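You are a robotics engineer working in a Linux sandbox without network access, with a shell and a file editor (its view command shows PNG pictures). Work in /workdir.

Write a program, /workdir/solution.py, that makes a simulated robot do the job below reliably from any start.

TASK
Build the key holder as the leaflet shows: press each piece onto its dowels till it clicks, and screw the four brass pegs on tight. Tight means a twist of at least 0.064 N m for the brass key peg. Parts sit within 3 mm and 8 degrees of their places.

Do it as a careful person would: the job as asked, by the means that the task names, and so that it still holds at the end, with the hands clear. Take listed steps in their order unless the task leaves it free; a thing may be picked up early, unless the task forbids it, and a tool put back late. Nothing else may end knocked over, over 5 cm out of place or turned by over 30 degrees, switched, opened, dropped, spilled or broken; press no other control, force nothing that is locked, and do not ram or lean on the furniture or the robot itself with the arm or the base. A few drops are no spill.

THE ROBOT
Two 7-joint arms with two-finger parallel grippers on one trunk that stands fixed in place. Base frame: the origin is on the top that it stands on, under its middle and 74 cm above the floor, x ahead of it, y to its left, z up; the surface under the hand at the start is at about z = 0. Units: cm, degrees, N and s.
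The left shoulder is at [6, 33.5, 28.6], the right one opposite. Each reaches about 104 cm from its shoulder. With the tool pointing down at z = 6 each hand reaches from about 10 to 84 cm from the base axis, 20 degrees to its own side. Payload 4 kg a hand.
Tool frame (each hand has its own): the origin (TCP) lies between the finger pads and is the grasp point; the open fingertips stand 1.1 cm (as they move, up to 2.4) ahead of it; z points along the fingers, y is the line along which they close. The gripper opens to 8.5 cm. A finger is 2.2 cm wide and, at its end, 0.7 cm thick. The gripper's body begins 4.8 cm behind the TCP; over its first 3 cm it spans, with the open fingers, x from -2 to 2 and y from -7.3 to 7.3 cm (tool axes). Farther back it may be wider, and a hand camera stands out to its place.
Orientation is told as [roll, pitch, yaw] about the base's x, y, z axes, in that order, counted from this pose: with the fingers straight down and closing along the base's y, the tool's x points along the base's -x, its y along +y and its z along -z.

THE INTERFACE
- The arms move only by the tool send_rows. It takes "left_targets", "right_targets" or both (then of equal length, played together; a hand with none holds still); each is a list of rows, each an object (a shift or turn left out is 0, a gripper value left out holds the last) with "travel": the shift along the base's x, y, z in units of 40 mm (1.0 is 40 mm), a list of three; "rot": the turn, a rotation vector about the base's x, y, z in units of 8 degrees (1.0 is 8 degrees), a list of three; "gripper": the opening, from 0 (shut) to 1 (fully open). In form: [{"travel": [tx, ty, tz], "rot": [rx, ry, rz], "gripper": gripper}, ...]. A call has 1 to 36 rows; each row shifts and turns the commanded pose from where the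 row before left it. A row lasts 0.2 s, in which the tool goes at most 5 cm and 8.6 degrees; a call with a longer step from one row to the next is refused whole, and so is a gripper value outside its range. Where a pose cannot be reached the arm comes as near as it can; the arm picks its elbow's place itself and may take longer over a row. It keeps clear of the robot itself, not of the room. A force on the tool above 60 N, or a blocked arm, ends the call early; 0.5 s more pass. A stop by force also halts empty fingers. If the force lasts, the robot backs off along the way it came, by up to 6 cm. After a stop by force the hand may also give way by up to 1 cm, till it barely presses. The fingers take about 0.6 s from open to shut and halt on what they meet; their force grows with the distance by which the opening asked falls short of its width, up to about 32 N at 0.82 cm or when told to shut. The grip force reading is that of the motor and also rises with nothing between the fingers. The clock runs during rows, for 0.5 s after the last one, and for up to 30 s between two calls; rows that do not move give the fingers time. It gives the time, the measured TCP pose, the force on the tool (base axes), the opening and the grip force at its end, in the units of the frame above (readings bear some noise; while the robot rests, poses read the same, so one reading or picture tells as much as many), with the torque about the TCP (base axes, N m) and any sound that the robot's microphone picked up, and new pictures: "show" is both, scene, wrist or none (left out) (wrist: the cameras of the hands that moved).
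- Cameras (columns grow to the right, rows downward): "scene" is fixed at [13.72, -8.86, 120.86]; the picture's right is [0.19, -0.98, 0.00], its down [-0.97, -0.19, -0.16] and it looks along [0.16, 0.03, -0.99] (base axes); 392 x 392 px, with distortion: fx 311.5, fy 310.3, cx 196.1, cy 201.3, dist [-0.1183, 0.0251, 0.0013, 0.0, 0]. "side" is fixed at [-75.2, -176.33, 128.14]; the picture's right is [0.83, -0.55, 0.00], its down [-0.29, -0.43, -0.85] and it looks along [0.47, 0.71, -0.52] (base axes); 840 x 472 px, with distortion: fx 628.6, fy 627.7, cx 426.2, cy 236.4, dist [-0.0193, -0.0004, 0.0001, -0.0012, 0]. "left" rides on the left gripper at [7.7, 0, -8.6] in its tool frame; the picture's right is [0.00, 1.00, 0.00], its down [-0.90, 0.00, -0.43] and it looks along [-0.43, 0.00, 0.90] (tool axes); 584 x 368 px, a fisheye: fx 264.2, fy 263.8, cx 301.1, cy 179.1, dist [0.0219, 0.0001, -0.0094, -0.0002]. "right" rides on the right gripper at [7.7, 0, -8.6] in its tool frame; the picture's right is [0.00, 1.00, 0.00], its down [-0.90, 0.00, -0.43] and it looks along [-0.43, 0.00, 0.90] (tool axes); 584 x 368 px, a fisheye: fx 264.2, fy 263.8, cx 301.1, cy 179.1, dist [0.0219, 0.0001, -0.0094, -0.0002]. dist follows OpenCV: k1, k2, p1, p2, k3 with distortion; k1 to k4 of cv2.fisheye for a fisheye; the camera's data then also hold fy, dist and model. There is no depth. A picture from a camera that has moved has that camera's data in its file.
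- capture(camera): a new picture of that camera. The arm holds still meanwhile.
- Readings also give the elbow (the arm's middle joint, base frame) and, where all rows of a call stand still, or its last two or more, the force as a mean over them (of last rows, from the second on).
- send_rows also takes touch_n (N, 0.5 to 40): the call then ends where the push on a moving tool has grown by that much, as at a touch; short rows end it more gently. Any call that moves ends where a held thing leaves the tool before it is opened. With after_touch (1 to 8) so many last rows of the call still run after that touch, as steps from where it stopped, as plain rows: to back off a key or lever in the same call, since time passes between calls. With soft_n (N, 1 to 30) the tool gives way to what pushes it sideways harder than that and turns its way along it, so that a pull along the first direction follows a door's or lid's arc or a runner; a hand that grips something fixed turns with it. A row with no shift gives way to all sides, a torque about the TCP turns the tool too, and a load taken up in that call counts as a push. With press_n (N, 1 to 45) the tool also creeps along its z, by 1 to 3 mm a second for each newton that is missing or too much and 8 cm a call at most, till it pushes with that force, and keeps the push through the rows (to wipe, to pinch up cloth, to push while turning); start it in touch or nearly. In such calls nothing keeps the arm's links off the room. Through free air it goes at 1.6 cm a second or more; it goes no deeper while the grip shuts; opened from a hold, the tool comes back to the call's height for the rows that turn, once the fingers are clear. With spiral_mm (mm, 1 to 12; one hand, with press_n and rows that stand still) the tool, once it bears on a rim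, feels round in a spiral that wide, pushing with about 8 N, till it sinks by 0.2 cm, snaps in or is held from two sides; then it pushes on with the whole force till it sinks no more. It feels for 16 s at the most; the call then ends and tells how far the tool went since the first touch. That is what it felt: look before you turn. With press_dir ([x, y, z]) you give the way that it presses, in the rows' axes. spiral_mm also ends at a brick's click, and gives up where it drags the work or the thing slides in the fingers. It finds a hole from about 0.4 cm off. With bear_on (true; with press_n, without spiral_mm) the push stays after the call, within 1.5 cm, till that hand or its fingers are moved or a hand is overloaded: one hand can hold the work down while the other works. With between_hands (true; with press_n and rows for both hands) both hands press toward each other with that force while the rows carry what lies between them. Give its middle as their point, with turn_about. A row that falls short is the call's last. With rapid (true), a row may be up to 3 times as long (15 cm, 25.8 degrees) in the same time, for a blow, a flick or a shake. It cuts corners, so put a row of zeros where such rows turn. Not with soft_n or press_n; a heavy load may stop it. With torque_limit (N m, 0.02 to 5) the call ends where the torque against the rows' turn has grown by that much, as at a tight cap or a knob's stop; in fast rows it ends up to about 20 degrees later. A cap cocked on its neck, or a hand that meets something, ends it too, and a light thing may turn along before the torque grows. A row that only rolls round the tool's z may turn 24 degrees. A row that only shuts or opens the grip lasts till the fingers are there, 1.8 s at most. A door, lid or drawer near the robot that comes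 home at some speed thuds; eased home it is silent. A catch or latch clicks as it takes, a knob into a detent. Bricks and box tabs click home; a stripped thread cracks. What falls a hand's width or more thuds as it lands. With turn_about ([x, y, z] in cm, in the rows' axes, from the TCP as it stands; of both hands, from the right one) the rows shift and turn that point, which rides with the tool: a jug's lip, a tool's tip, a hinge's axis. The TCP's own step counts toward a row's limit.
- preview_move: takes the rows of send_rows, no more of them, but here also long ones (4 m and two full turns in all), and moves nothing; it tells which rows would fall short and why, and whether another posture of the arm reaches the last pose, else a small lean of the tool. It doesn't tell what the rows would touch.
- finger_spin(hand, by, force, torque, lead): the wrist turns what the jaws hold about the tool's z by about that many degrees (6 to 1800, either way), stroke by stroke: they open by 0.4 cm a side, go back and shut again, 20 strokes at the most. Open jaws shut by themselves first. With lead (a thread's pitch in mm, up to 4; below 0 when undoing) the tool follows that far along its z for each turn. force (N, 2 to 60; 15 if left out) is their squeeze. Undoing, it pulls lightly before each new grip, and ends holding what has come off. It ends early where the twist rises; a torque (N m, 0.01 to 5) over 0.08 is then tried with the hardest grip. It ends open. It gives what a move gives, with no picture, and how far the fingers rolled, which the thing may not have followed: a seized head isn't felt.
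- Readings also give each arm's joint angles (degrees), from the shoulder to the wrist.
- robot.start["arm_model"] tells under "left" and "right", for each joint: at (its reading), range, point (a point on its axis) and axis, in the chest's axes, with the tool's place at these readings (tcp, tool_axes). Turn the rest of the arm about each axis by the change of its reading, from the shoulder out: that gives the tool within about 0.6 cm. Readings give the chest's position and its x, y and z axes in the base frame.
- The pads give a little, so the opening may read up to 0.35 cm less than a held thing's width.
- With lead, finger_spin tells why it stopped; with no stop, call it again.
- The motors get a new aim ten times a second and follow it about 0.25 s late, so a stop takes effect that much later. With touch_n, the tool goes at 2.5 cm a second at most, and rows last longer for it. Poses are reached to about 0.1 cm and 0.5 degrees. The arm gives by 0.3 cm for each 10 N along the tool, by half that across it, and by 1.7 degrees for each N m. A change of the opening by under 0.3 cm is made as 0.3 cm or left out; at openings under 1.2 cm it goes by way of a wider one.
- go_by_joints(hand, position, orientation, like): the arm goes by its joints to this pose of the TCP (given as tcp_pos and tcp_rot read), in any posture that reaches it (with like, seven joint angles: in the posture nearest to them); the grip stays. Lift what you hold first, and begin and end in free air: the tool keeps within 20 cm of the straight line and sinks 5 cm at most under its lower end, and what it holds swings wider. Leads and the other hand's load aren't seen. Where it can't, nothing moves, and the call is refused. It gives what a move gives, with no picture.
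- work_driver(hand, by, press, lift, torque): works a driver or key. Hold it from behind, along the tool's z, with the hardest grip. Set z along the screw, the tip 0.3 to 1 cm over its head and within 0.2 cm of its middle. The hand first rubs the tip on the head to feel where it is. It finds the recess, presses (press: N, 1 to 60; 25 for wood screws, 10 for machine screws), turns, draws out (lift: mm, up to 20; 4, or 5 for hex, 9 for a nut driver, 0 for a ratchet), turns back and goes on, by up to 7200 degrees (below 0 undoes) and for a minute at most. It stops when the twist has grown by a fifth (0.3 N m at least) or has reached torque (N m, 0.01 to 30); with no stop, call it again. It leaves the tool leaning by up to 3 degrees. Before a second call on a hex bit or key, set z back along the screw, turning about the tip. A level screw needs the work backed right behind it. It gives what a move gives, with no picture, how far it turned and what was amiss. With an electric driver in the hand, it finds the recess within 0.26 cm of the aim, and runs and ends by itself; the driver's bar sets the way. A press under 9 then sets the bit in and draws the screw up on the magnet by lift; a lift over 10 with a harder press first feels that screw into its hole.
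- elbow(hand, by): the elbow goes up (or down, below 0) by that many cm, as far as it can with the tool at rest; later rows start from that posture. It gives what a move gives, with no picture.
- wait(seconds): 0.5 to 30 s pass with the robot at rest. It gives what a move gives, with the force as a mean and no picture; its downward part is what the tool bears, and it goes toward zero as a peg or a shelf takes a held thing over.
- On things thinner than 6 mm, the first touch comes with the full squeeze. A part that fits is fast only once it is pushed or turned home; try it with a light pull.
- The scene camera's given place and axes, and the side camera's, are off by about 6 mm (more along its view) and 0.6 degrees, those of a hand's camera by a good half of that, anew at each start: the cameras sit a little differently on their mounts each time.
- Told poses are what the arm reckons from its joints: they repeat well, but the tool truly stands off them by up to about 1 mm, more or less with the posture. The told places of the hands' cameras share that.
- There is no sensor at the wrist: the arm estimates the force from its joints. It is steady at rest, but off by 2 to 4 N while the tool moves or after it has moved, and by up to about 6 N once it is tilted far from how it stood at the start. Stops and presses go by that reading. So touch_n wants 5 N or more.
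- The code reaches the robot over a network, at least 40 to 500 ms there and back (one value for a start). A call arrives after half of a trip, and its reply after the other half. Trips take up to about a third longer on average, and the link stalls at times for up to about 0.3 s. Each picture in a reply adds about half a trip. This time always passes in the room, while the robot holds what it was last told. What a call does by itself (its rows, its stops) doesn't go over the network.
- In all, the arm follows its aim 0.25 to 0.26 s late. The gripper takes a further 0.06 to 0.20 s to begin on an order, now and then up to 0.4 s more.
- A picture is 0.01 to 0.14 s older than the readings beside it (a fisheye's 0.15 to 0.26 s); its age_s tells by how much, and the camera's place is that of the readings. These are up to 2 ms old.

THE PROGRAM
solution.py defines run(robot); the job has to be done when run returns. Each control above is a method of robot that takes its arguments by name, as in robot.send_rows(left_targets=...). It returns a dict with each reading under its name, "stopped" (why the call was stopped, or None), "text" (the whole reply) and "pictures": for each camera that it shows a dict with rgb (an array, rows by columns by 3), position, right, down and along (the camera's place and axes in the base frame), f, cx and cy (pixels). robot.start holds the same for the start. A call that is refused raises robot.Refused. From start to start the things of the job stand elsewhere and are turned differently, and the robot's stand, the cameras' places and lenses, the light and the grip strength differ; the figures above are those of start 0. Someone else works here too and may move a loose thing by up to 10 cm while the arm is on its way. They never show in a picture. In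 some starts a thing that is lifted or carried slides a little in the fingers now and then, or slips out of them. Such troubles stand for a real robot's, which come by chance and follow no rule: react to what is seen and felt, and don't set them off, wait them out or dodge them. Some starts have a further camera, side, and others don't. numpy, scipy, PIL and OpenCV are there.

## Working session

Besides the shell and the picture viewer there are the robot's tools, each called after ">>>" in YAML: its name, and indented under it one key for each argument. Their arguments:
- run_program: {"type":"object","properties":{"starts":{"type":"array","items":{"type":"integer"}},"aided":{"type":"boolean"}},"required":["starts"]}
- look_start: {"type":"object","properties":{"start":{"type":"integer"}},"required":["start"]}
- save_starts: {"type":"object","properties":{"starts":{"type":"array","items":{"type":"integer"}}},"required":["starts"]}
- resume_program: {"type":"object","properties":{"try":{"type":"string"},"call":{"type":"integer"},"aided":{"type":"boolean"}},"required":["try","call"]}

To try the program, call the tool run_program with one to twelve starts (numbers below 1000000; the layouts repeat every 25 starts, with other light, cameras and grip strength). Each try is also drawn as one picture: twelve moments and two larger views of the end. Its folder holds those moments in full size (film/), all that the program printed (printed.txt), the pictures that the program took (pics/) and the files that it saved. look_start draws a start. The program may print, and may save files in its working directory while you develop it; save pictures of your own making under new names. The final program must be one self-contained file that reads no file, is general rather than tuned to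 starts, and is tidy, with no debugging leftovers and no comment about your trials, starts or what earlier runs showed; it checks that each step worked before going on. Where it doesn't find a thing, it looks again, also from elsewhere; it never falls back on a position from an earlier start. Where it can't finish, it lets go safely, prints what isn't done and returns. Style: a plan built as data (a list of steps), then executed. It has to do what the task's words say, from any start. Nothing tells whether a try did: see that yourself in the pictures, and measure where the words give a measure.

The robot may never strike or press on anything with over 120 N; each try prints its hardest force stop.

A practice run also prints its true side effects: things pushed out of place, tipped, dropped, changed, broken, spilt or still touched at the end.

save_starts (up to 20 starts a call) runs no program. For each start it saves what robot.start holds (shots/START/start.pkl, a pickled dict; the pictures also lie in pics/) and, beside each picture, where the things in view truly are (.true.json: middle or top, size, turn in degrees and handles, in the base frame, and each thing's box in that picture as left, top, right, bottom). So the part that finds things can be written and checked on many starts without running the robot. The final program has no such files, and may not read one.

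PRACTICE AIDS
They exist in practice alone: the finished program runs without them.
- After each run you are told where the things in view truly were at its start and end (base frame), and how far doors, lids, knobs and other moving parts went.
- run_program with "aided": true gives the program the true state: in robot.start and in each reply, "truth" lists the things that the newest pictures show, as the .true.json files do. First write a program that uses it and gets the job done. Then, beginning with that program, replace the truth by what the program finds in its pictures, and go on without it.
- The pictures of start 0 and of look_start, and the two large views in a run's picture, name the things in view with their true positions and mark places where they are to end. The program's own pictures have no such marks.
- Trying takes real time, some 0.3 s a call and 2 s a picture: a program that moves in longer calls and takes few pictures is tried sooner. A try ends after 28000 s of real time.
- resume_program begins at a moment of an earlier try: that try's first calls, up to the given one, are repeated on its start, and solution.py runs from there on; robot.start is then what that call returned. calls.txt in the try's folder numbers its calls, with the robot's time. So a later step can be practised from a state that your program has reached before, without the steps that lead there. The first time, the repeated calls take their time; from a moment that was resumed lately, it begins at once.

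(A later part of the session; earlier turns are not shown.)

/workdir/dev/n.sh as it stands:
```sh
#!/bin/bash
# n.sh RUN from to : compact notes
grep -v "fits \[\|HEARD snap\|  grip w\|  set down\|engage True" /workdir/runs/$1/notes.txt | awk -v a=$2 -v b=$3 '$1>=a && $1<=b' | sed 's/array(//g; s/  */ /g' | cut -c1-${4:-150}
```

```bash
cd /workdir; dev/n.sh 026_start22 155 300 170; grep -c . runs/026_start22/notes.txt; grep "take\|drag" runs/026_start22/notes.txt | cut -c1-150 | tail -32; rm -rf src_v19; cp -r src src_v19
```

```text
 165 c88 p20 press {'press_n': 7, 'press_dir': [0, 0, -1]} went [ 0.02 5.32 -4.38] -0.10 F [-0.3, 0.1, 9.0] 
 172 c92 p21 sight door ('0.94', [-0.33, -0.01, -0. ]), '')
 172 c92 p21 take door set down left at [12.45 45.02 0.8 ] r15 t122 l32 w4.20 -> [31.8 51.92 0.8 ] t139 c5.7
 196 c105 p22 sight door ('0.73', [ 0.1 , -0.05, 0. ]), '')
 196 c105 p22 take door fit left at [31.9 51.87 0.8 ] r32 t135 l0 w4.20 -> [ 20.47 -12.43 2. ] t252 c2.1
 218 c115 p23 line_up held [-0.06 0.06 0. -0. 0. 0.07] miss [-0.04 -0.02 1.21 0.09 0.17 0.25]
 230 c124 p23 lower h0.10 F [-0.2, 1.1, 7.3]
 231 c125 p23 press {'press_n': 14} went [-0.04 0.01 0.13] -0.00 F [-3.6, 3.1, 13.8] 
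 234 c128 p24 seated True 0.78/1.00 [-0.05 -0.01 -0. 0. -0. 0.23]
 244 c134 p25 sight brass peg ('0.73', [ 0.04, -0.16, 0. ]), '')
 244 c134 p25 take brass peg set down right at [ 24.02 -37.59 0.95] r18 t232 l22 w2.00 -> [ 34.26 -56.09 0.95] t116 c2.4
 274 c146 p26 sight brass peg ('0.61', [ 0.34, -0.39, -0. ]), '')
 274 c146 p26 take brass peg set down right at [ 34.6 -56.49 0.95] r36 t294 l20 w2.00 -> [ 43.26 -56.14 1.7 ] t246 c8.5
209
 110 c56 p17 take window fit right at [ 34.52 -55.89   0.8 ] r37 t182 l0 w4.20 -> [ 29.07 -12.47   2.  ] t132 c-1.9
 154 c84 p20 drag door drag left at [ 6.71 41.53  0.8 ] r10 t226 l40 w0.00 -> [12.77 45.03  0.8 ] t244 c6.8
 172 c92 p21 take door set down left at [12.45 45.02  0.8 ] r15 t122 l32 w4.20 -> [31.8  51.92  0.8 ] t139 c5.7
 196 c105 p22 take door fit left at [31.9  51.87  0.8 ] r32 t135 l0 w4.20 -> [ 20.47 -12.43   2.  ] t252 c2.1
 244 c134 p25 take brass peg set down right at [ 24.02 -37.59   0.95] r18 t232 l22 w2.00 -> [ 34.26 -56.09   0.95] t116 c2.4
 274 c146 p26 take brass peg set down right at [ 34.6  -56.49   0.95] r36 t294 l20 w2.00 -> [ 43.26 -56.14   1.7 ] t246 c8.5
 309 c163 p27 take brass peg fit right at [ 43.32 -56.1    1.7 ] r44 t169 l0 w2.00 -> [11.36  5.02  2.9 ] t172 c3.4
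 458 c203 p30 take brass peg set down right at [ 19.69 -42.53   0.95] r18 t162 l20 w2.00 -> [ 34.26 -56.09   1.7 ] t249 c7.2
 493 c218 p31 take brass peg fit right at [ 34.3  -55.98   1.7 ] r36 t172 l0 w2.00 -> [11.33 -0.98  2.9 ] t66 c3.7
 697 c276 p34 take brass peg set down right at [ 25.77 -43.2    0.95] r23 t233 l20 w2.00 -> [ 43.29 -50.14   1.7 ] t241 c7.3
 725 c288 p35 take brass peg fit right at [ 43.3  -50.04   1.7 ] r41 t179 l0 w2.00 -> [11.3  -6.98  2.9 ] t109 c1.6
 887 c332 p38 take brass peg set down right at [ 15.27 -52.88   0.95] r21 t162 l12 w2.00 -> [40.51 -5.13  0.95] t146 c3.0
 922 c346 p39 take brass peg set down left at [40.84 -5.01  0.95] r52 t123 l20 w2.00 -> [28.8  51.93  1.7 ] t248 c8.4
 959 c359 p40 take brass peg fit left at [28.64 51.91  1.7 ] r29 t169 l0 w2.00 -> [ 11.27 -12.98   2.9 ] t233 c4.4
1113 c404 p43 take sieve fit right at [ 31.37 -36.36   0.8 ] r26 t155 l0 w3.80 -> [29.31 -5.47  2.  ] t170 c0.1
1154 c429 p46 take pestle fit right at [26.99 23.5   0.9 ] r60 t150 l0 w1.50 -> [23.72 -4.24  2.1 ] t239 c3.0
1192 c455 p49 take pot fit left at [42.76 26.87  1.  ] r37 t137 l0 w2.60 -> [21.56  3.77  2.2 ] t152 c-1.7
1232 c483 p52 take mortar fit left at [39.25 40.46  1.1 ] r35 t138 l0 w3.80 -> [18.52 -4.22  2.3 ] t249 c-0.5
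1272 c511 p55 take stove fit left at [37.   15.17  1.1 ] r36 t176 l0 w6.00 -> [18.26  3.79  2.3 ] t247 c-0.9
1306 c535 p58 take roof fit right at [ 25.56 -24.01   2.  ] r25 t201 l0 w1.40 -> [32.32 -4.08  3.2 ] t129 c0.8
1353 c564 p61 take ledge set down left at [16.06 13.46  1.6 ] r24 t235 l12 w1.40 -> [43.68 27.86  1.6 ] t187 c2.5
1377 c576 p62 take ledge fit left at [43.53 27.77  1.6 ] r42 t187 l0 w1.40 -> [15.52 -4.    2.8 ] t167 c2.8
1432 c607 p65 take shelf hand over right at [21.72 23.5   0.7 ] r61 t154 l0 w2.60 c5.8
1504 c640 p68 take shelf fit left at [43.7  27.68  1.3 ] r36 t188 l0 w1.40 -> [24.75  3.15  2.5 ] t329 c3.3
1543 c667 p71 take water jar fit right at [ 46.46 -38.83   1.  ] r41 t96 l0 w3.00 -> [27.44  0.74  2.2 ] t238 c-1.5
1591 c694 p74 take cheese fit right at [ 31.89 -44.52   0.9 ] r28 t185 l0 w2.60 -> [26.87  5.74  2.1 ] t242 c-0.9
```

View /workdir/runs/026_start22/film.png

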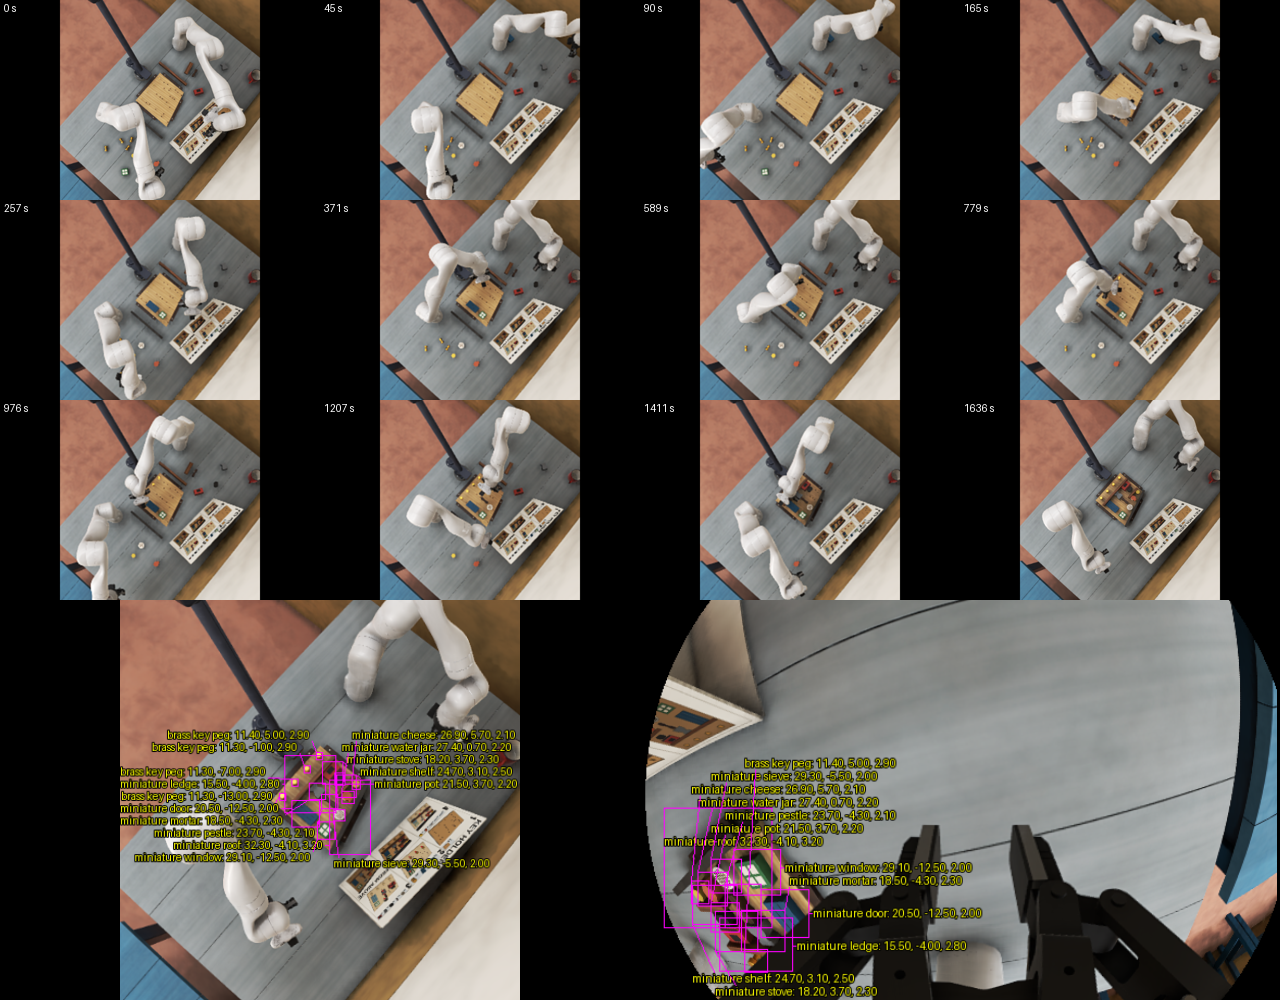

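```bash
cd /workdir; cat src/i_fit.py; sed -n 75,241p src/ee_parts.py
```

```text
# ---------------------------------------------------------------------------------------------
# Fitting a part
# ---------------------------------------------------------------------------------------------

def find_seat(bench, hand, view, seat):
    """Where the picture shows a seat, going by the board, its pins and the fitted parts."""
    bodies = [(solid, inverse(seat) @ bench.board @ pose) for solid, pose in bench.landmarks()]
    blockers = [(part.kind.solid, part.pose) for part in bench.parts if part.pose[2, 3] > BOARD_TOP + 0.5]
    return refine(view, bodies, hand.board @ inverse(bench.board) @ seat, (0.15, 0.15, 0.04, 0.3, 0.3, 0.4),
                  blockers=blockers, windows=(4, 3, 2, 1.5, 1, 0.8))


def line_up(bench, hand, seat):
    """The tool's pose that puts the held part on its seat, from a picture of both."""
    view, part, axes = bench.look(hand), hand.holding, hand.pose[:3, :3]
    free = refit(view, part, axes)
    starts = [part.pose, shifted_in_picture(view, part.pose, view.project(free.pose[:3, 3]) - view.project(part.pose[:3, 3]))]
    steady = max((polished(view, part.kind, pose, (0.2, 0.12, 0, 0, 0, 1), axes) for pose in starts), key=lambda fit: fit.support)
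    slid = free.support > steady.support + (0.3 if part.kind is SHELF else 0.15) and np.abs(difference(free.pose, steady.pose) / (0.3, 0.3, 0.3, 3, 3, 3)).max() > 1
    part.pose = free.pose if slid else steady.pose
    if part.kind is SIEVE and abs(mesh_angle(view, part.pose)) < 20:
        part.pose = spun(part.pose, mesh_angle(view, part.pose))
    hand.held = inverse(hand.pose) @ part.pose
    if slid or steady.support < 0.3:
        part.fallen = True
        raise Setback(f"the {part.kind.name} does not sit in the fingers as it was taken")
    found = find_seat(bench, hand, view, seat)
    if found.support < 0.35:
        raise Setback("the board is not to be made out")
    return found.pose @ inverse(hand.held)


def lower(bench, hand, seat):
    """Lines the held part up and lowers it, clear of close neighbours, till it bears; gives the tool's pose at the seat."""
    points = apply(seat, hand.holding.kind.solid.edges[:, :3])
    beside = [hull for hull in (Hull(part.corners) for part in bench.parts if part.step) if clearance(points, [hull]) < 0.4]
    aside = max([np.zeros(3), *raised(circle(0.3))], key=lambda step: clearance(points + step, beside))
    above = shift(z=max([BOARD_TOP + DOWEL_HEIGHT, *(hull.high[2] for hull in beside)]) - BOARD_TOP + 0.4) @ shift(*aside)
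    pose = above @ hand.board @ inverse(bench.board) @ seat @ inverse(hand.held)
    if not alike(hand.pose, pose):
        bench.go(hand, hand.over(pose))
    if hand.move(shift(z=0.6) @ pose, 1.0, touch_n=8)["stopped"]:
        raise Setback("the way down to the board is not free")
    hand.move(pose, 0.5, touch_n=8, rest=2)
    for _ in range(3):
        goal = line_up(bench, hand, seat)
        miss = difference(above @ goal, hand.pose)
        hand.settle(above @ goal)
        if np.linalg.norm(miss[:3]) < 0.4 and np.linalg.norm(miss[3:]) < 2:
            break
    close = shift(z=DOWEL_HEIGHT + 0.2) @ goal
    if not hand.move(shift(*aside) @ close, 0.4, touch_n=6)["stopped"]:
        hand.settle(close)
        hand.move(shift(z=-0.2) @ goal, 0.1, touch_n=6)
    return goal


def comes_off(bench, hand):
    """Pulls lightly at the held part. The board lies loose in its frame: if it comes along, it is put back."""
    pose, part, clicks, before = hand.pose, hand.holding, bench.link.clicks, bench.look(hand)
    before.free &= ~before.hidden_by(part.corners, 0.7)
    points = raised(part.pose[:2, 3] + grid(*[np.arange(-7, 7, 0.1)] * 2), BOARD_TOP - 0.01)
    points = points[BOARD.contains(apply(inverse(bench.board), points)) & before.shows(before.project(points))]
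    held_back = any(hand.move(shift(z=0.7) @ pose, 0.2, touch_n=10, rest=2)["stopped"] for _ in range(2))
    if not held_back and bench.link.clicks == clicks:
        after = bench.look(hand)
        points = points[after.shows(after.project(points))][None]
        stayed, followed = (np.abs(sample(after.image, view.project(points)) - sample(before.image, before.project(points))).mean()
                            for view in (after, before))
        if stayed < followed:
            return True
    hand.move(shift(z=-0.7) @ hand.pose, 0.15, touch_n=6)
    return False


def engage(bench, hand, seat, force, height):
    """Feels for the pins with the held part; says whether it has gone onto them, to this height over its seat or lower."""
    goal, clicks = lower(bench, hand, seat), bench.link.clicks

    def on_pins():
        x, y, z = difference(hand.pose, goal)[:3]
        return bench.link.clicks > clicks or math.hypot(x, y) < 0.45 and -0.35 < z < height

    for _ in range(3):
        outcome = hand.play([{}] * 4, press_n=force, **({} if on_pins() else {"spiral_mm": 2.5}))["stopped"]
        if on_pins():
            return True
        if "sank" not in (outcome or ""):
            break
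    if not comes_off(bench, hand):
        return True
    hand.rise()
    return False


def caught(hand):
    """Takes the push off the held part, and feels whether it is held from all sides, as it is on its dowels."""
    pose = hand.pose
    hand.move(shift(z=0.5) @ pose)
    for x, y in circle(0.6, corners=4):
        hand.move(pose @ shift(x, y), 0.1, touch_n=8, rest=1)
        if distance(hand.pose, pose) > 0.3:
            return False
    return True


def goes_on(bench, hand, seat):
    """Presses the held piece down as hard as the grip allows; says whether it is on its dowels."""
    clicks = bench.link.clicks
    if not engage(bench, hand, seat, 14, 0.3):
        return False
    if bench.link.clicks == clicks:
        hand.play([{}] * 6, press_n=20)
    if bench.link.clicks > clicks or caught(hand) or not comes_off(bench, hand):
        return True
    hand.rise()
    return False


def stays_on(bench, move, part):
    """Takes hold of a part on its seat again, and says whether it is fast."""
    part.fallen = True
    take(part, replace(move, opening=move.width + SLACK))
    return not comes_off(bench, move.hand)


def push_home(bench, hand, step):
    """Presses on the part's top with the shut fingers, till it clicks."""
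    clicks = bench.link.clicks
    hand.grip(0)
    for (x, y), force in [((0, 0), 32), *((hole, 44) for hole in step.kind.holes)]:
        pose = hand.pose
        pose[:3, 3] = apply(hand.board @ step.seat, (x, y, step.kind.height / 2 + fingertip(0)))
        hand.move(hand.over(pose))
        hand.move(shift(z=1.4) @ pose, 1.0, touch_n=8)
        hand.move(shift(z=-0.3) @ pose, 0.2, touch_n=6)
        hand.play([{}] * 8, press_n=force)
        hand.rise()
        if bench.link.clicks > clicks:
            return


def press_on(bench, move, step):
    """Presses the held piece onto its dowels till it clicks. If no click is heard, a light pull tells whether it is fast."""
    hand, part, clicks = move.hand, move.hand.holding, bench.link.clicks
    if not any(goes_on(bench, hand, seat) for seat in (move.target, spun(move.target, -move.swing))):
        part.fallen = True
        raise Setback(f"the {step.kind.name} does not find its dowels")
    part.pose[2, 3] = move.target[2, 3]
    hand.release(SLACK)
    hand.rise()
    if bench.link.clicks == clicks:
        push_home(bench, hand, step)
    if bench.link.clicks == clicks:
        if not stays_on(bench, move, part):
            raise Setback(f"the {step.kind.name} does not click home")
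        hand.release(SLACK)
        hand.rise()


def tighten(bench, hand, swing):
    """Turns the held peg stroke by stroke and lets it go; says whether it has come tight."""
    start, rolled, stops = hand.pose, 0, 0
    start[:2, 3] = hand.holding.pose[:2, 3]
    hand.holding.fallen, hand.holding = True, None
    while rolled < 1800:
        reply = bench.link.call("finger_spin", hand=hand.name, by=swing, force=20, torque=0.12, lead=1.0)
        if hand.width < 0.5:
            raise Setback("the peg has come off its stud")
        rolled += reply["fingers rolled"]
        tight = "twist" in (reply["stopped"] or "")
        stops += bool(reply["stopped"])
        if tight and rolled > 900 or stops > 2:
            break
        hand.move(shift(z=-min(rolled, 1080) / 3600) @ start, swing=8.5)
    hand.rise()
    return tight


def screw_on(bench, move, step):
    """Screws the held peg onto its stud till it is tight."""
    hand, part = move.hand, move.hand.holding
    if not any(engage(bench, hand, move.target, 8, 0.5) for _ in range(2)):
        raise Setback("the peg does not find its stud")
    for _ in range(3):
        if tighten(bench, hand, move.swing):
            return
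        if not stays_on(bench, move, part):
            raise Setback("the peg does not take its thread")
    hand.release(SLACK)
    raise Impasse("a peg does not come tight")


def shows_seated(bench, hand, view, step):
    """Whether the picture shows the step's part on its seat."""
    seat = find_seat(bench, hand, view, bench.board @ step.seat).pose
    blockers = [(part.kind.solid, part.pose) for part in bench.parts if part.step and part.step is not step]
    fit = refine(view, [(step.kind.solid, np.eye(4))], seat, (0.2, 0.2, 0, 0, 0, 3), blockers=blockers)
    return fit.support > 0.35 and np.abs(difference(fit.pose, seat) / (0.3, 0.3, 0.3, 8, 8, 8)).max() < 1


def attach(bench, move, step):
    """Fits the held part, and checks from above, and if need be from other sides, that it sits on its seat."""
    hand, part = move.hand, move.hand.holding
    (screw_on if step.kind is PEG else press_on)(bench, move, step)
    part.pose, part.step = bench.board @ step.seat, step
    others = (bench.look_from(hand, bench.above(hand, part.pose[:3, 3], 12, (twist, twist + 30))) for twist in (75, 165, 255))
    if not any(shows_seated(bench, hand, view, step) for view in filter(None, chain([bench.look(hand)], others))):
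        part.step, part.fallen = None, True
        raise Setback(f"the {step.kind.name} does not sit on its seat")
    margin, tint = math.ceil(0.4 * view.scale(fit.pose[:3, 3])), view.tints[inside & view.free].mean(axis=0)
    around = view.tints[grown(inside, 2 * margin + 1) & ~grown(inside, margin + 1) & (view.free if fallen else mask)]
    runs_on = (stands_out(around) * likeness(around, (tint, (0.4, 0.08, 0.08)) if fallen else colour)).sum() / (len(around) + 30)
    whole = min(1.0, fit.seen / (0.7 if kind in LONG else 0.8))
    return Part(kind, fit.pose, fit.support * whole * likeness(tint, colour) * (1 - runs_on), fallen=fallen)


def polished(view, kind, pose, slack, axes=np.eye(3), windows=WIDE):
    """The match of a part near this pose. The ends of a long bar count for little in that, so they are sought as well."""
    bodies = [(kind.solid, np.eye(4))]
    fit = refine(view, bodies, pose, slack, axes, windows=windows)
    return refine(view, bodies, lengthwise(view, kind.solid, fit.pose), slack, axes, windows=WIDE) if kind in LONG else fit


def fit_part(view, kind, place, reach, mask, least=0.12):
    """The best match of a loose part within reach of a place, in any way that it can rest.

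    A bar is taken to lie about along the place's x.
    """
    scale = view.scale(place[:3, 3])
    step = min(12, 320 / (kind.solid.size.max() * scale))
    guesses = []
    for rest, period in kind.rests:
        for angle in step * np.arange(-4, 5) if kind in BARS else np.arange(0, period or 1, step):
            pose = shift(z=-place[2, 3]) @ place @ turn(z=angle) @ rest
            pixels, score = best_shift(view, [(kind.solid, pose)], math.ceil(reach * scale))
            guesses.append((score, shifted_in_picture(view, pose, pixels)))
    guesses.sort(key=lambda guess: -guess[0])
    fits = [polished(view, kind, pose, (0.4, 0.4, 0, 0, 0, 6)) for score, pose in guesses[:8] if score > max(least, 0.7 * guesses[0][0])]
    return surest([Part(kind, place, 0.0), *(rate(view, kind, fit, mask) for fit in fits)])


def attitudes(kind, yaw):
    """Turns that bring a part into any attitude, in groups of like ones. The longest bars stay about level and near this yaw."""
    if kind in LONG:
        return [[turn(z=yaw + by) @ turn(y=pitch) @ turn(x=roll) for by, pitch in grid(range(-39, 40, 3), range(-12, 13, 4))]
                for roll in range(0, 180, 30)]
    period = 0 if kind.round else kind.period
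    groups = [(tilt, np.arange(0, period or 1, 45 if tilt % 180 else 360)) for tilt in (0, 15, 32, 60, 120, 148, 165, 180)]
    groups += [(90, [roll]) for roll in np.arange(0, period or 1, 22.5)]
    return [[turn(z=yaw + by) @ turn(y=tilt) @ turn(z=roll) for roll in rolls for by in range(0, 360 if tilt % 180 else period or 1, 12)]
            for tilt, rolls in groups]


def unrest(kind, pose, ground):
    """By how much a part in this pose sinks into the table or the ground's hulls, or lacks support on some side."""
    points = apply(pose, kind.surface)
    heights = np.min([points[:, 2], *(hull.gaps(points) for hull in ground)], axis=0)
    sides = (points - pose[:3, 3])[:, :2] @ unit(np.r_[pose[:2, :3].T, -pose[:2, :3].T]).T > -0.3
    return max(-heights.min(), np.where(sides, heights[:, None], math.inf).min(axis=0).max())


def landed(view, kind, pose, ground, slack):
    """The pose moved along the line of sight, by about the slack, so that the part comes to rest."""
    ray = view.eye - pose[:3, 3]
    ground = [hull for hull, gap in zip(ground, gaps(apply(pose, kind.surface), ground, 2 * slack)) if gap < 2 * slack]
    poses = [(share, shift(*share * slack * ray / ray[2]) @ pose) for share in np.linspace(-2, 3, 31)]
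    return min(poses, key=lambda entry: entry[0] ** 2 + (unrest(kind, entry[1], ground) / 0.15) ** 2)[1]


def rough_matches(view, kind, near, reach):
    """Poses within reach of this one, in attitudes of all sorts, that roughly match a part's edges and colour."""
    scale, middle = 5.0, np.r_[near[:2, 3], min(near[2, 3], 2.5)]
    small, pixels = view.from_above(middle, scale, reach + kind.solid.size.max() / 2 + 3), math.ceil(reach * scale)
    coloured = view.free * likeness(cv2.GaussianBlur(view.tints, (0, 0), 0.4 * view.scale(middle)), colour_of(kind, 1.25, True))
    weights = cv2.getRectSubPix(sample(0.2 + coloured.astype(np.float32), small.source), (2 * pixels + 1,) * 2, small.project(middle))
    leaders, others = [], []
    for group in attitudes(kind, heading(near[:3, 0])):
        guesses = []
        for attitude in group:
            moved, score = best_shift(small, [(kind.solid, shift(*middle) @ attitude)], pixels, weights)
            guesses.append((score, shift(*middle + (*moved * (1, -1) / scale, 0)) @ attitude))
        guesses.sort(key=lambda guess: -guess[0])
        leaders, others = leaders + guesses[:2], others + guesses[2:]
    return small, [pose for _, pose in leaders + sorted(others, key=lambda guess: -guess[0])[:12]]


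def fit_fallen(view, kind, near, reach, mask, ground):
    """The best match of a part within reach of a pose, where it may be any way up and lie on the ground's hulls."""
    small, guesses = rough_matches(view, kind, near, reach)
    merits = {}

    def weigh(pose, slack):
        part = rate(view, kind, polished(view, kind, pose, slack), mask, True)
        square = np.abs(part.pose[2, :3]).max() > 0.99
        merits[part] = part.score + 0.07 * square - 0.35 * np.clip(unrest(kind, part.pose, ground) - 0.2, 0, 2)

    def pursue(pose, depth):
        pose = landed(view, kind, pose, ground, depth)
        rough = refine(small, [(kind.solid, np.eye(4))], pose, (0.6, 0.6, 0.8, 12, 12, 8), windows=(2.0, 1.5, 1.5, 1.0))
        weigh(rough.pose, (0.3, 0.3, 0.6, 6, 6, 4))

    def leaders():
        return sorted(merits, key=merits.get)[-2:]

    for guess, depth in product(guesses, (0.1, 1.5) if kind in BARS else (1.5,)):
        pursue(guess, depth)
    for part, roll in product(leaders(), range(-60, 61, 20) if kind in BARS else ()):
        pursue(part.pose @ turn(x=roll), 1.0)
    score = surest(leaders()).score
    for part in leaders():
        for pose in (part.pose, shift(z=part.pose[2, 3] - part.settled.pose[2, 3]) @ part.settled.pose):
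            weigh(landed(view, kind, pose, ground, 0.6), (0.2, 0.2, 0, 0, 0, 4))
    return replace(leaders()[-1], score=score)


def detect(view, kind, mask):
    """The loose parts of this kind that the picture may show within the mask."""
    smooth = cv2.GaussianBlur(view.tints, (0, 0), 1.5)
    coloured = mask & view.free & (likeness(smooth, colour_of(kind, 1.25)) > 0.5)
    if kind in FAINT:
        rough = cv2.cornerMinEigenVal(np.ascontiguousarray(smooth[..., 0]), 21) > 1e-3
        plain = ~grown(np.linalg.norm(smooth[..., 1:], axis=2) > 0.2, 10)
        cells = np.round(view.on_level(view.pixels[coloured & rough & plain], 1.5)[:, :2] / 4) * 4
        parts = [fit_part(view, kind, shift(*cell), 2.5, mask, 0.22) for cell, count in zip(*np.unique(cells, axis=0, return_counts=True))
                 if count > 1.2 * view.scale(np.r_[cell, 0]) ** 2]
        return [part for part in parts if part.score > SURE + 0.1]
    found = []
    coloured &= stands_out(smooth)
    for _ in range(3 if kind is PEG else 1):
        new = [part for patch in patches(coloured) for part in [fit_patch(view, kind, patch, mask)] if part and part.score > SURE]
        found += new
        for part in new:
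            coloured &= ~grown(view.silhouette(kind.solid, part.pose), 3)
    return found


def missing(kind, parts):
    """How many parts of this kind the kit holds besides these."""
    return sum(step.kind is kind for step in PLAN) - sum(part.kind is kind for part in parts)


def choose(sightings, known=()):
    """The surest sightings that together with the known parts make up no more than the kit."""
    chosen = list(known)
    for part in sorted(sightings, key=lambda part: -part.score - 0.008 * part.kind.solid.size.max()):
        if missing(part.kind, chosen) and not any(part.overlaps(other) for other in chosen):
            chosen.append(part)
    return chosen


def patches(mask):
    mask = cv2.morphologyEx(mask.astype(np.uint8), cv2.MORPH_OPEN, np.ones((3, 3)))
    count, labels, stats, _ = cv2.connectedComponentsWithStats(cv2.morphologyEx(mask, cv2.MORPH_CLOSE, np.ones((7, 7))))
    return [np.argwhere(labels == label)[:, ::-1].astype(float) for label in range(1, count) if stats[label, 4] > 25]


def fit_patch(view, kind, pixels, mask):
    """The best match of a part with a patch of its colour."""
    points = view.on_level(pixels, min(kind.height, 3) * 0.7)[:, :2]
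    (x, y), sides, angle = cv2.minAreaRect(points.astype(np.float32))
    size = kind.solid.size.max()
    area = len(pixels) / view.scale(np.array([x, y, 0])) ** 2
    if not 0.45 * size < max(sides) < 1.6 * size + 6 or area < 0.2 * size * kind.solid.size.min():
        return None
    place = shift(x, y) @ turn(z=angle if sides[0] > sides[1] else angle + 90)
    return fit_part(view, kind, place, np.clip(1.2 + abs(max(sides) - size) / 2, 0, 4), mask)


def refit(view, part, axes):
    """The best match of a held part that may have slid or tipped between the fingers."""
    fits = []
    for tilt in (0, -6, 6, -14, 14):
        pose = nudged(part.pose, np.array([0, 0, 0, 0, tilt, 0]), axes)
        pixels, _ = best_shift(view, [(part.kind.solid, pose)], math.ceil(view.scale(pose[:3, 3])))
        fits.append(polished(view, part.kind, shifted_in_picture(view, pose, pixels), (0.5, 0.2, 0.5, 1, 6, 2), axes, (4, *WIDE)))
    return max(fits, key=lambda fit: fit.support * fit.seen)
```

```bash
cd /workdir; ls dev/*.png /tmp/*leaf* 2>/dev/null | head -20; ls runs | head -30 | tr '\n' ' '
```

```text
003_start0 004_start0 005_start0 006_start2 006_start4 007_start0 008_start0 009_start0 010_start0 011_start10 011_start16 011_start22 011_start8 012_start0 012_start1 013_start1 013_start2 013_start3 013_start4 014_start3 014_start6 015_start1 015_start4 016_start4 017_start0 017_start2 017_start3 017_start7 018_start10 018_start11 
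```

>>> run_program:
  starts: [25,26,27,28,29,30]

```text
start 25: the program ran to its end; ended at 1540 s after 701 calls; force stops 0; side effects: none; picture: runs/027_start25/film.png
truly, at the start (base frame, cm): miniature ledge middle [34.5, 15.8, 1.6], turned 18.0 degrees; miniature roof middle [35.5, -24.0, 2.0], turned -14.0 degrees; miniature shelf middle [56.2, 27.1, 0.7], turned 70.0 degrees; miniature stove middle [42.2, 26.1, 1.1], turned -71.0 degrees; miniature pot middle [16.2, 46.9, 1.0], turned 63.0 degrees; miniature mortar middle [19.3, 39.7, 1.1], turned 178.0 degrees; miniature pestle middle [25.0, 26.9, 0.9], turned -87.0 degrees; miniature door middle [46.0, 41.2, 0.8], turned 64.0 degrees; miniature window middle [29.5, -60.2, 0.8], turned -172.0 degrees; miniature water jar middle [59.4, -36.6, 1.0], turned 161.0 degrees; miniature cheese middle [17.6, -38.4, 0.9], turned 162.0 degrees; miniature sieve middle [46.3, -36.6, 0.8], turned -116.0 degrees; brass key peg middle [36.7, -39.7, 1.0], turned 125.0 degrees; brass key peg middle [45.0, -50.5, 1.0], turned 40.0 degrees; brass key peg middle [23.8, -33.5, 1.0], turned -179.0 degrees; brass key peg middle [31.4, -46.4, 1.0], turned -170.0 degrees
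truly, at the end (base frame, cm): miniature ledge middle [25.5, -4.0, 2.8], turned 90.0 degrees; miniature roof middle [42.3, -4.1, 3.2], turned 90.0 degrees; miniature shelf middle [34.7, 3.2, 2.5], turned -90.0 degrees; miniature stove middle [28.2, 3.8, 2.3], turned -90.0 degrees; miniature pot middle [31.5, 3.8, 2.2], turned -90.0 degrees; miniature mortar middle [28.5, -4.2, 2.3], turned -90.0 degrees; miniature pestle middle [33.7, -4.2, 2.1], turned -90.0 degrees; miniature door middle [30.5, -12.4, 2.0], turned 90.0 degrees; miniature window middle [39.1, -12.4, 2.0], turned -90.0 degrees; miniature water jar middle [37.4, 0.8, 2.2], turned -90.0 degrees; miniature cheese middle [36.8, 5.8, 2.1], turned -171.0 degrees; miniature sieve middle [39.3, -5.4, 2.0], turned -90.0 degrees; brass key peg middle [21.3, -1.0, 2.9], turned -138.0 degrees; brass key peg middle [21.3, -13.0, 2.9], turned -105.0 degrees; brass key peg middle [21.3, 5.0, 2.9], turned -106.0 degrees; brass key peg middle [21.3, -7.0, 2.9], turned -104.0 degrees
t108 Looking from elsewhere: the right hand finds no free way.
t1540 The key holder is built.

start 26: the program ran to its end; ended at 1570 s after 698 calls; force stops 0; side effects: none; picture: runs/027_start26/film.png
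truly, at the start (base frame, cm): miniature ledge middle [26.6, 17.9, 1.6], turned 2.0 degrees; miniature roof middle [35.5, -19.0, 2.0], turned -14.0 degrees; miniature shelf middle [26.6, 25.0, 0.7], turned -159.0 degrees; miniature stove middle [23.0, 37.6, 1.1], turned -55.0 degrees; miniature pot middle [15.2, 38.5, 1.0], turned -124.0 degrees; miniature mortar middle [61.3, 29.3, 1.1], turned 58.0 degrees; miniature pestle middle [46.4, 34.8, 0.9], turned -133.0 degrees; miniature door middle [39.3, 25.7, 0.8], turned -160.0 degrees; miniature window middle [25.5, -43.1, 0.8], turned -41.0 degrees; miniature water jar middle [29.6, -51.3, 1.0], turned -146.0 degrees; miniature cheese middle [43.2, -36.8, 0.9], turned 172.0 degrees; miniature sieve middle [62.9, -30.3, 0.8], turned -137.0 degrees; brass key peg middle [36.5, -35.8, 1.0], turned -157.0 degrees; brass key peg middle [14.0, -18.5, 1.0], turned -93.0 degrees; brass key peg middle [44.8, -46.4, 1.0], turned 14.0 degrees; brass key peg middle [34.5, -41.1, 1.0], turned 83.0 degrees
truly, at the end (base frame, cm): miniature ledge middle [25.5, 1.0, 2.8], turned -90.0 degrees; miniature roof middle [42.3, 1.0, 3.2], turned 90.0 degrees; miniature shelf middle [34.7, 8.2, 2.5], turned 90.0 degrees; miniature stove middle [28.2, 8.8, 2.3], turned -90.0 degrees; miniature pot middle [31.5, 8.8, 2.2], turned -91.0 degrees; miniature mortar middle [28.5, 0.8, 2.3], turned -90.0 degrees; miniature pestle middle [33.7, 0.8, 2.1], turned -91.0 degrees; miniature door middle [30.5, -7.4, 2.0], turned 90.0 degrees; miniature window middle [39.1, -7.4, 2.0], turned 90.0 degrees; miniature water jar middle [37.4, 5.8, 2.2], turned -90.0 degrees; miniature cheese middle [36.8, 10.8, 2.1], turned -180.0 degrees;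 miniature sieve middle [39.3, -0.4, 2.0], turned -90.0 degrees; brass key peg middle [21.3, 4.0, 2.9], turned -102.0 degrees; brass key peg middle [21.3, 10.0, 2.9], turned -117.0 degrees; brass key peg middle [21.3, -8.0, 2.9], turned -140.0 degrees; brass key peg middle [21.3, -2.0, 2.9], turned 53.0 degrees
t638 Trying again, as the brass peg slipped out of the fingers.
t1570 The key holder is built.

start 27: the program ran to its end; ended at 1930 s after 826 calls; force stops 0; side effects: none; picture: runs/027_start27/film.png
truly, at the start (base frame, cm): miniature ledge middle [45.4, 21.8, 1.6], turned -31.0 degrees; miniature roof middle [35.5, -19.0, 2.0], turned -13.0 degrees; miniature shelf middle [21.8, 38.6, 0.7], turned 121.0 degrees; miniature stove middle [36.4, 51.1, 1.1], turned 33.0 degrees; miniature pot middle [30.9, 38.8, 1.0], turned 16.0 degrees; miniature mortar middle [62.4, 37.5, 1.1], turned -68.0 degrees; miniature pestle middle [22.0, 17.6, 0.9], turned -129.0 degrees; miniature door middle [66.4, 24.9, 0.8], turned 97.0 degrees; miniature window middle [35.2, -37.2, 0.8], turned -61.0 degrees; miniature water jar middle [26.4, -38.0, 1.0], turned -109.0 degrees; miniature cheese middle [44.6, -39.5, 0.9], turned 8.0 degrees; miniature sieve middle [27.8, -50.3, 0.8], turned -141.0 degrees; brass key peg middle [15.3, -34.2, 1.0], turned -140.0 degrees; brass key peg middle [47.5, -29.1, 1.0], turned -170.0 degrees; brass key peg middle [24.6, -29.1, 1.0], turned -176.0 degrees; brass key peg middle [32.4, -29.9, 1.0], turned -153.0 degrees
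truly, at the end (base frame, cm): miniature ledge middle [25.5, 1.0, 2.8], turned -90.0 degrees; miniature roof middle [42.3, 1.0, 3.2], turned 90.0 degrees; miniature shelf middle [34.7, 8.2, 2.5], turned 89.0 degrees; miniature stove middle [28.2, 8.8, 2.3], turned -90.0 degrees; miniature pot middle [31.5, 8.8, 2.2], turned -90.0 degrees; miniature mortar middle [28.5, 0.8, 2.3], turned -89.0 degrees; miniature pestle middle [33.8, 0.8, 2.1], turned -90.0 degrees; miniature door middle [30.5, -7.4, 2.0], turned 90.0 degrees; miniature window middle [39.1, -7.4, 2.0], turned -90.0 degrees; miniature water jar middle [37.4, 5.8, 2.2], turned -89.0 degrees; miniature cheese middle [36.8, 10.8, 2.1], turned 18.0 degrees; miniature sieve middle [39.3, -0.4, 2.0], turned -90.0 degrees; brass key peg middle [21.3, -2.0, 2.9], turned -138.0 degrees; brass key peg middle [21.3, -8.0, 2.9], turned -91.0 degrees; brass key peg middle [21.3, 10.0, 2.9], turned 70.0 degrees; brass key peg middle [21.3, 4.0, 2.9], turned -112.0 degrees
t330 Trying again, as the brass peg slipped out of the fingers.
t1929 The key holder is built.

start 28: the program ran to its end; ended at 1851 s after 841 calls; force stops 0; side effects: none; picture: runs/027_start28/film.png
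truly, at the start (base frame, cm): miniature ledge middle [41.2, 27.5, 1.6], turned -1.0 degrees; miniature roof middle [35.5, -14.0, 2.0], turned -13.0 degrees; miniature shelf middle [19.3, 31.7, 0.7], turned -10.0 degrees; miniature stove middle [17.2, 53.1, 1.1], turned 150.0 degrees; miniature pot middle [28.7, 36.7, 1.0], turned -146.0 degrees; miniature mortar middle [52.1, 45.0, 1.1], turned 83.0 degrees; miniature pestle middle [39.1, 46.5, 0.9], turned 97.0 degrees; miniature door middle [18.3, 42.7, 0.8], turned 17.0 degrees; miniature window middle [30.3, -25.9, 0.8], turned 129.0 degrees; miniature water jar middle [53.6, -42.0, 1.0], turned -126.0 degrees; miniature cheese middle [11.4, -25.2, 0.9], turned 156.0 degrees; miniature sieve middle [14.2, -33.3, 0.8], turned 162.0 degrees; brass key peg middle [43.9, -29.2, 1.0], turned 160.0 degrees; brass key peg middle [28.1, -35.3, 1.0], turned -143.0 degrees; brass key peg middle [35.9, -33.4, 1.0], turned -147.0 degrees; brass key peg middle [47.6, -39.5, 1.0], turned 22.0 degrees
truly, at the end (base frame, cm): miniature ledge middle [25.5, 6.0, 2.8], turned -90.0 degrees; miniature roof middle [42.3, 6.0, 3.2], turned 90.0 degrees; miniature shelf middle [34.6, 13.2, 2.5], turned -90.0 degrees; miniature stove middle [28.1, 13.8, 2.3], turned -91.0 degrees; miniature pot middle [31.4, 13.8, 2.2], turned -90.0 degrees; miniature mortar middle [28.5, 5.8, 2.3], turned -90.0 degrees; miniature pestle middle [33.7, 5.8, 2.1], turned 89.0 degrees; miniature door middle [30.5, -2.4, 2.0], turned -90.0 degrees; miniature window middle [39.1, -2.4, 2.0], turned 91.0 degrees; miniature water jar middle [37.4, 10.8, 2.2], turned -91.0 degrees; miniature cheese middle [36.7, 15.8, 2.1], turned -170.0 degrees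; miniature sieve middle [39.3, 4.6, 2.0], turned -90.0 degrees; brass key peg middle [21.2, 15.0, 2.9], turned 128.0 degrees; brass key peg middle [21.3, 9.0, 2.9], turned -98.0 degrees; brass key peg middle [21.3, 3.0, 2.9], turned -99.0 degrees; brass key peg middle [21.3, -3.0, 2.9], turned -111.0 degrees
t316 Trying again, as the fingers did not get the brass peg as meant.
t322 The brass peg is not where it was.
t707 Trying again, as the brass peg slipped out of the fingers.
t758 Trying again, as the brass peg slipped out of the fingers.
t991 Trying again, as the brass peg slipped out of the fingers.
t1683 Trying again, as the water jar slipped out of the fingers.
t1850 The key holder is built.

start 29: the program ran to its end; ended at 1781 s after 788 calls; force stops 0; side effects: none; picture: runs/027_start29/film.png
truly, at the start (base frame, cm): miniature ledge middle [37.0, 25.0, 1.6], turned -17.0 degrees; miniature roof middle [35.5, -14.0, 2.0], turned -14.0 degrees; miniature shelf middle [21.5, 35.7, 0.7], turned -12.0 degrees; miniature stove middle [21.3, 48.9, 1.1], turned 8.0 degrees; miniature pot middle [43.7, 36.9, 1.0], turned -140.0 degrees; miniature mortar middle [57.9, 33.4, 1.1], turned -161.0 degrees; miniature pestle middle [57.1, 40.8, 0.9], turned -92.0 degrees; miniature door middle [36.4, 45.6, 0.8], turned 149.0 degrees; miniature window middle [23.5, -34.4, 0.8], turned -47.0 degrees; miniature water jar middle [19.9, -26.0, 1.0], turned -30.0 degrees; miniature cheese middle [46.5, -39.7, 0.9], turned 118.0 degrees; miniature sieve middle [40.9, -37.6, 0.8], turned 2.0 degrees; brass key peg middle [21.6, -47.4, 1.0], turned -39.0 degrees; brass key peg middle [33.8, -44.0, 1.0], turned -127.0 degrees; brass key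 peg middle [27.5, -24.6, 1.0], turned -90.0 degrees; brass key peg middle [51.0, -44.1, 1.0], turned 1.0 degrees
truly, at the end (base frame, cm): miniature ledge middle [25.5, 5.9, 2.8], turned -90.0 degrees; miniature roof middle [42.3, 5.9, 3.2], turned 90.0 degrees; miniature shelf middle [34.7, 13.1, 2.5], turned -90.0 degrees; miniature stove middle [28.2, 13.7, 2.3], turned -90.0 degrees; miniature pot middle [31.5, 13.7, 2.2], turned -90.0 degrees; miniature mortar middle [28.5, 5.7, 2.4], turned -91.0 degrees; miniature pestle middle [33.8, 5.7, 2.1], turned -91.0 degrees; miniature door middle [30.5, -2.5, 2.0], turned 90.0 degrees; miniature window middle [39.1, -2.5, 2.0], turned 90.0 degrees; miniature water jar middle [37.4, 10.7, 2.2], turned -89.0 degrees; miniature cheese middle [36.8, 15.7, 2.1], turned 128.0 degrees; miniature sieve middle [39.3, 4.5, 2.0], turned 90.0 degrees; brass key peg middle [21.3, 2.9, 2.9], turned -8.0 degrees; brass key peg middle [21.3, 8.9, 2.9], turned -114.0 degrees; brass key peg middle [21.3, 14.9, 2.9], turned -100.0 degrees; brass key peg middle [21.3, -3.1, 2.9], turned -153.0 degrees
t40 Looking from elsewhere: the left hand finds no free way.
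t646 Trying again, as the brass peg slipped out of the fingers.
t1328 Trying again, as the stove does not sit in the fingers as it was taken.
t1359 Trying again, as the stove does not sit in the fingers as it was taken.
t1392 Trying again, as the stove slipped out of the fingers.
t1781 The key holder is built.

start 30: the program ran to its end; ended at 1861 s after 739 calls; force stops 0; side effects: none; picture: runs/027_start30/film.png
truly, at the start (base frame, cm): miniature ledge middle [42.5, 40.4, 1.6], turned -4.0 degrees; miniature roof middle [35.5, 1.0, 2.0], turned -14.0 degrees; miniature shelf middle [12.7, 53.3, 0.7], turned 112.0 degrees; miniature stove middle [30.0, 50.4, 1.1], turned -112.0 degrees; miniature pot middle [37.4, 65.1, 1.0], turned 103.0 degrees; miniature mortar middle [50.4, 57.1, 1.1], turned -121.0 degrees; miniature pestle middle [20.1, 71.6, 0.9], turned 39.0 degrees; miniature door middle [39.6, 50.2, 0.8], turned -75.0 degrees; miniature window middle [14.6, -2.2, 0.8], turned 38.0 degrees; miniature water jar middle [25.2, -10.5, 1.0], turned 150.0 degrees; miniature cheese middle [52.9, -2.6, 0.9], turned 145.0 degrees; miniature sieve middle [44.5, -9.6, 0.8], turned -95.0 degrees; brass key peg middle [55.6, -16.0, 1.0], turned 107.0 degrees; brass key peg middle [33.9, -19.6, 1.0], turned 1.0 degrees; brass key peg middle [34.6, -28.2, 1.0], turned -7.0 degrees; brass key peg middle [42.3, -20.8, 1.0], turned 83.0 degrees
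truly, at the end (base frame, cm): miniature ledge middle [25.6, 21.0, 2.8], turned -90.0 degrees; miniature roof middle [42.4, 21.0, 3.2], turned -90.0 degrees; miniature shelf middle [34.8, 28.2, 2.5], turned 90.0 degrees; miniature stove middle [28.3, 28.8, 2.3], turned -90.0 degrees; miniature pot middle [31.6, 28.8, 2.2], turned -90.0 degrees; miniature mortar middle [28.6, 20.8, 2.3], turned -89.0 degrees; miniature pestle middle [33.8, 20.8, 2.1], turned -90.0 degrees; miniature door middle [30.6, 12.6, 2.0], turned -90.0 degrees; miniature window middle [39.2, 12.6, 2.0], turned 90.0 degrees; miniature water jar middle [37.5, 25.8, 2.2], turned -90.0 degrees; miniature cheese middle [36.9, 30.8, 2.1], turned -166.0 degrees; miniature sieve middle [39.4, 19.6, 2.0], turned -91.0 degrees; brass key peg middle [21.4, 12.0, 2.9], turned -132.0 degrees; brass key peg middle [21.4, 30.0, 2.9], turned 163.0 degrees; brass key peg middle [21.4, 18.0, 2.9], turned -143.0 degrees; brass key peg middle [21.4, 24.0, 2.9], turned -101.0 degrees
t128 Looking from elsewhere: the left hand finds no free way.
t306 Trying again, as the brass peg slipped out of the fingers.
t1548 The roof is not where it was.
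t1860 The key holder is built.
```

```bash
cd /workdir; grep -n "mortar" runs/027_start29/notes.txt | cut -c1-150; dev/n.sh 027_start29 1240 1480 190
```

```text
128:1226 c477 p57   sight mortar ('0.55', array([ 0.09, -0.11, -0.  ]), '')
129:1226 c477 p57 take mortar fit left at [58.   33.36  1.1 ] r52 t290 l0 w3.80 -> [28.47  5.79  2.3 ] t49 c1.2
1250 c486 p58 line_up held [-0.01 0.14 0. -0. -0. -0.17] miss [-0.26 -0.03 2.11 -0.06 0.22 0.37]
1264 c496 p58 lower h0.03 F [0.1, -0.3, 3.3]
1265 c497 p58 press {'press_n': 14} went [-0.03 -0.02 0.15] -0.00 F [0.2, 2.5, 15.0] 
1267 c498 p58 press {'press_n': 20} went [ 0.03 -0.01 0.21] -0.10 F [-2.2, 0.7, 17.0] 
1274 c502 p58 HEARD pop
1276 c503 p58 caught True
1279 c506 p59 seated True 0.87/1.00 [ 0.02 -0.01 0. 0. -0. -0.49]
1290 c510 p60 sight stove ('0.85', [-0.02, 0.05, -0. ]), '')
1290 c510 p60 take stove set down left at [21.34 48.94 1.1 ] r22 t231 l12 w6.00 -> [29.54 59.99 1.1 ] t169 c1.1
1313 c523 p61 sight stove ('0.84', [-0.07, -0.06, 0. ]), '')
1313 c523 p61 take stove fit left at [29.46 59.93 1.1 ] r36 t169 l0 w6.00 -> [28.18 13.79 2.3 ] t221 c-2.0
1328 c531 p62 PRINT Trying again, as the stove does not sit in the fingers as it was taken.
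1343 c541 p63 holes False
1343 c541 p63 sight stove ('0.79', [ 0.11, 0.1 , -0. ]), '')
1343 c541 p63 take stove fit left at [44.61 33.07 1.1 ] r39 t180 l0 w6.00 -> [28.18 13.79 2.3 ] t221 c4.0
1359 c549 p64 PRINT Trying again, as the stove does not sit in the fingers as it was taken.
1376 c559 p65 holes False
1376 c559 p65 sight stove ('0.80', [ 0.14, 0.06, -0. ]), '')
1376 c559 p65 take stove set down left at [44.64 33.03 1.1 ] r39 t210 l0 w6.00 -> [44.5 32.97 1.1 ] t240 c1.2
1392 c566 p65 PRINT Trying again, as the stove slipped out of the fingers.
1392 c566 p65 search stove
1396 c569 p66 found 0.81 [41.93 30.85 1.06] 180
1407 c572 p67 holes True
1407 c572 p67 sight stove ('0.83', [-0.13, -0.04, 0.04]), '')
1414 c575 p68 sight stove ('0.83', [ 0.05, -0.01, 0. ]), '')
1414 c575 p68 take stove fit left at [41.85 30.8 1.1 ] r36 t170 l0 w6.00 -> [28.18 13.79 2.3 ] t221 c4.6
1428 c583 p69 line_up held [-0.02 0.04 0. 0. 0. -0.29] miss [0.41 0.12 2.36 0.03 0.18 0.31]
1440 c593 p69 lower h0.65 F [-0.9, -0.1, 2.0]
1443 c594 p69 press {'press_n': 14, 'spiral_mm': 2.5} went [-0.06 0.01 0.71] 0.20 F [-0.6, 2.7, -0.7] : SANK
1445 c597 p70 seated True 0.77/1.00 [-0.01 0.02 -0. -0. -0. -0.66]
1449 c600 p71 sight roof ('0.87', [-0.03, -0.08, -0. ]), '')
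1449 c600 p71 take roof fit right at [ 35.49 -14.03 2. ] r39 t210 l0 w1.40 -> [42.27 5.97 3.2 ] t127 c-0.6
1466 c610 p72 line_up held [-0.03 -0.07 0. -0. 0. 0.05] miss [-0.11 0.03 1.18 -0.4 0. 0.38]
1480 c620 p72 lower h0.05 F [1.3, 1.7, 1.2]
```

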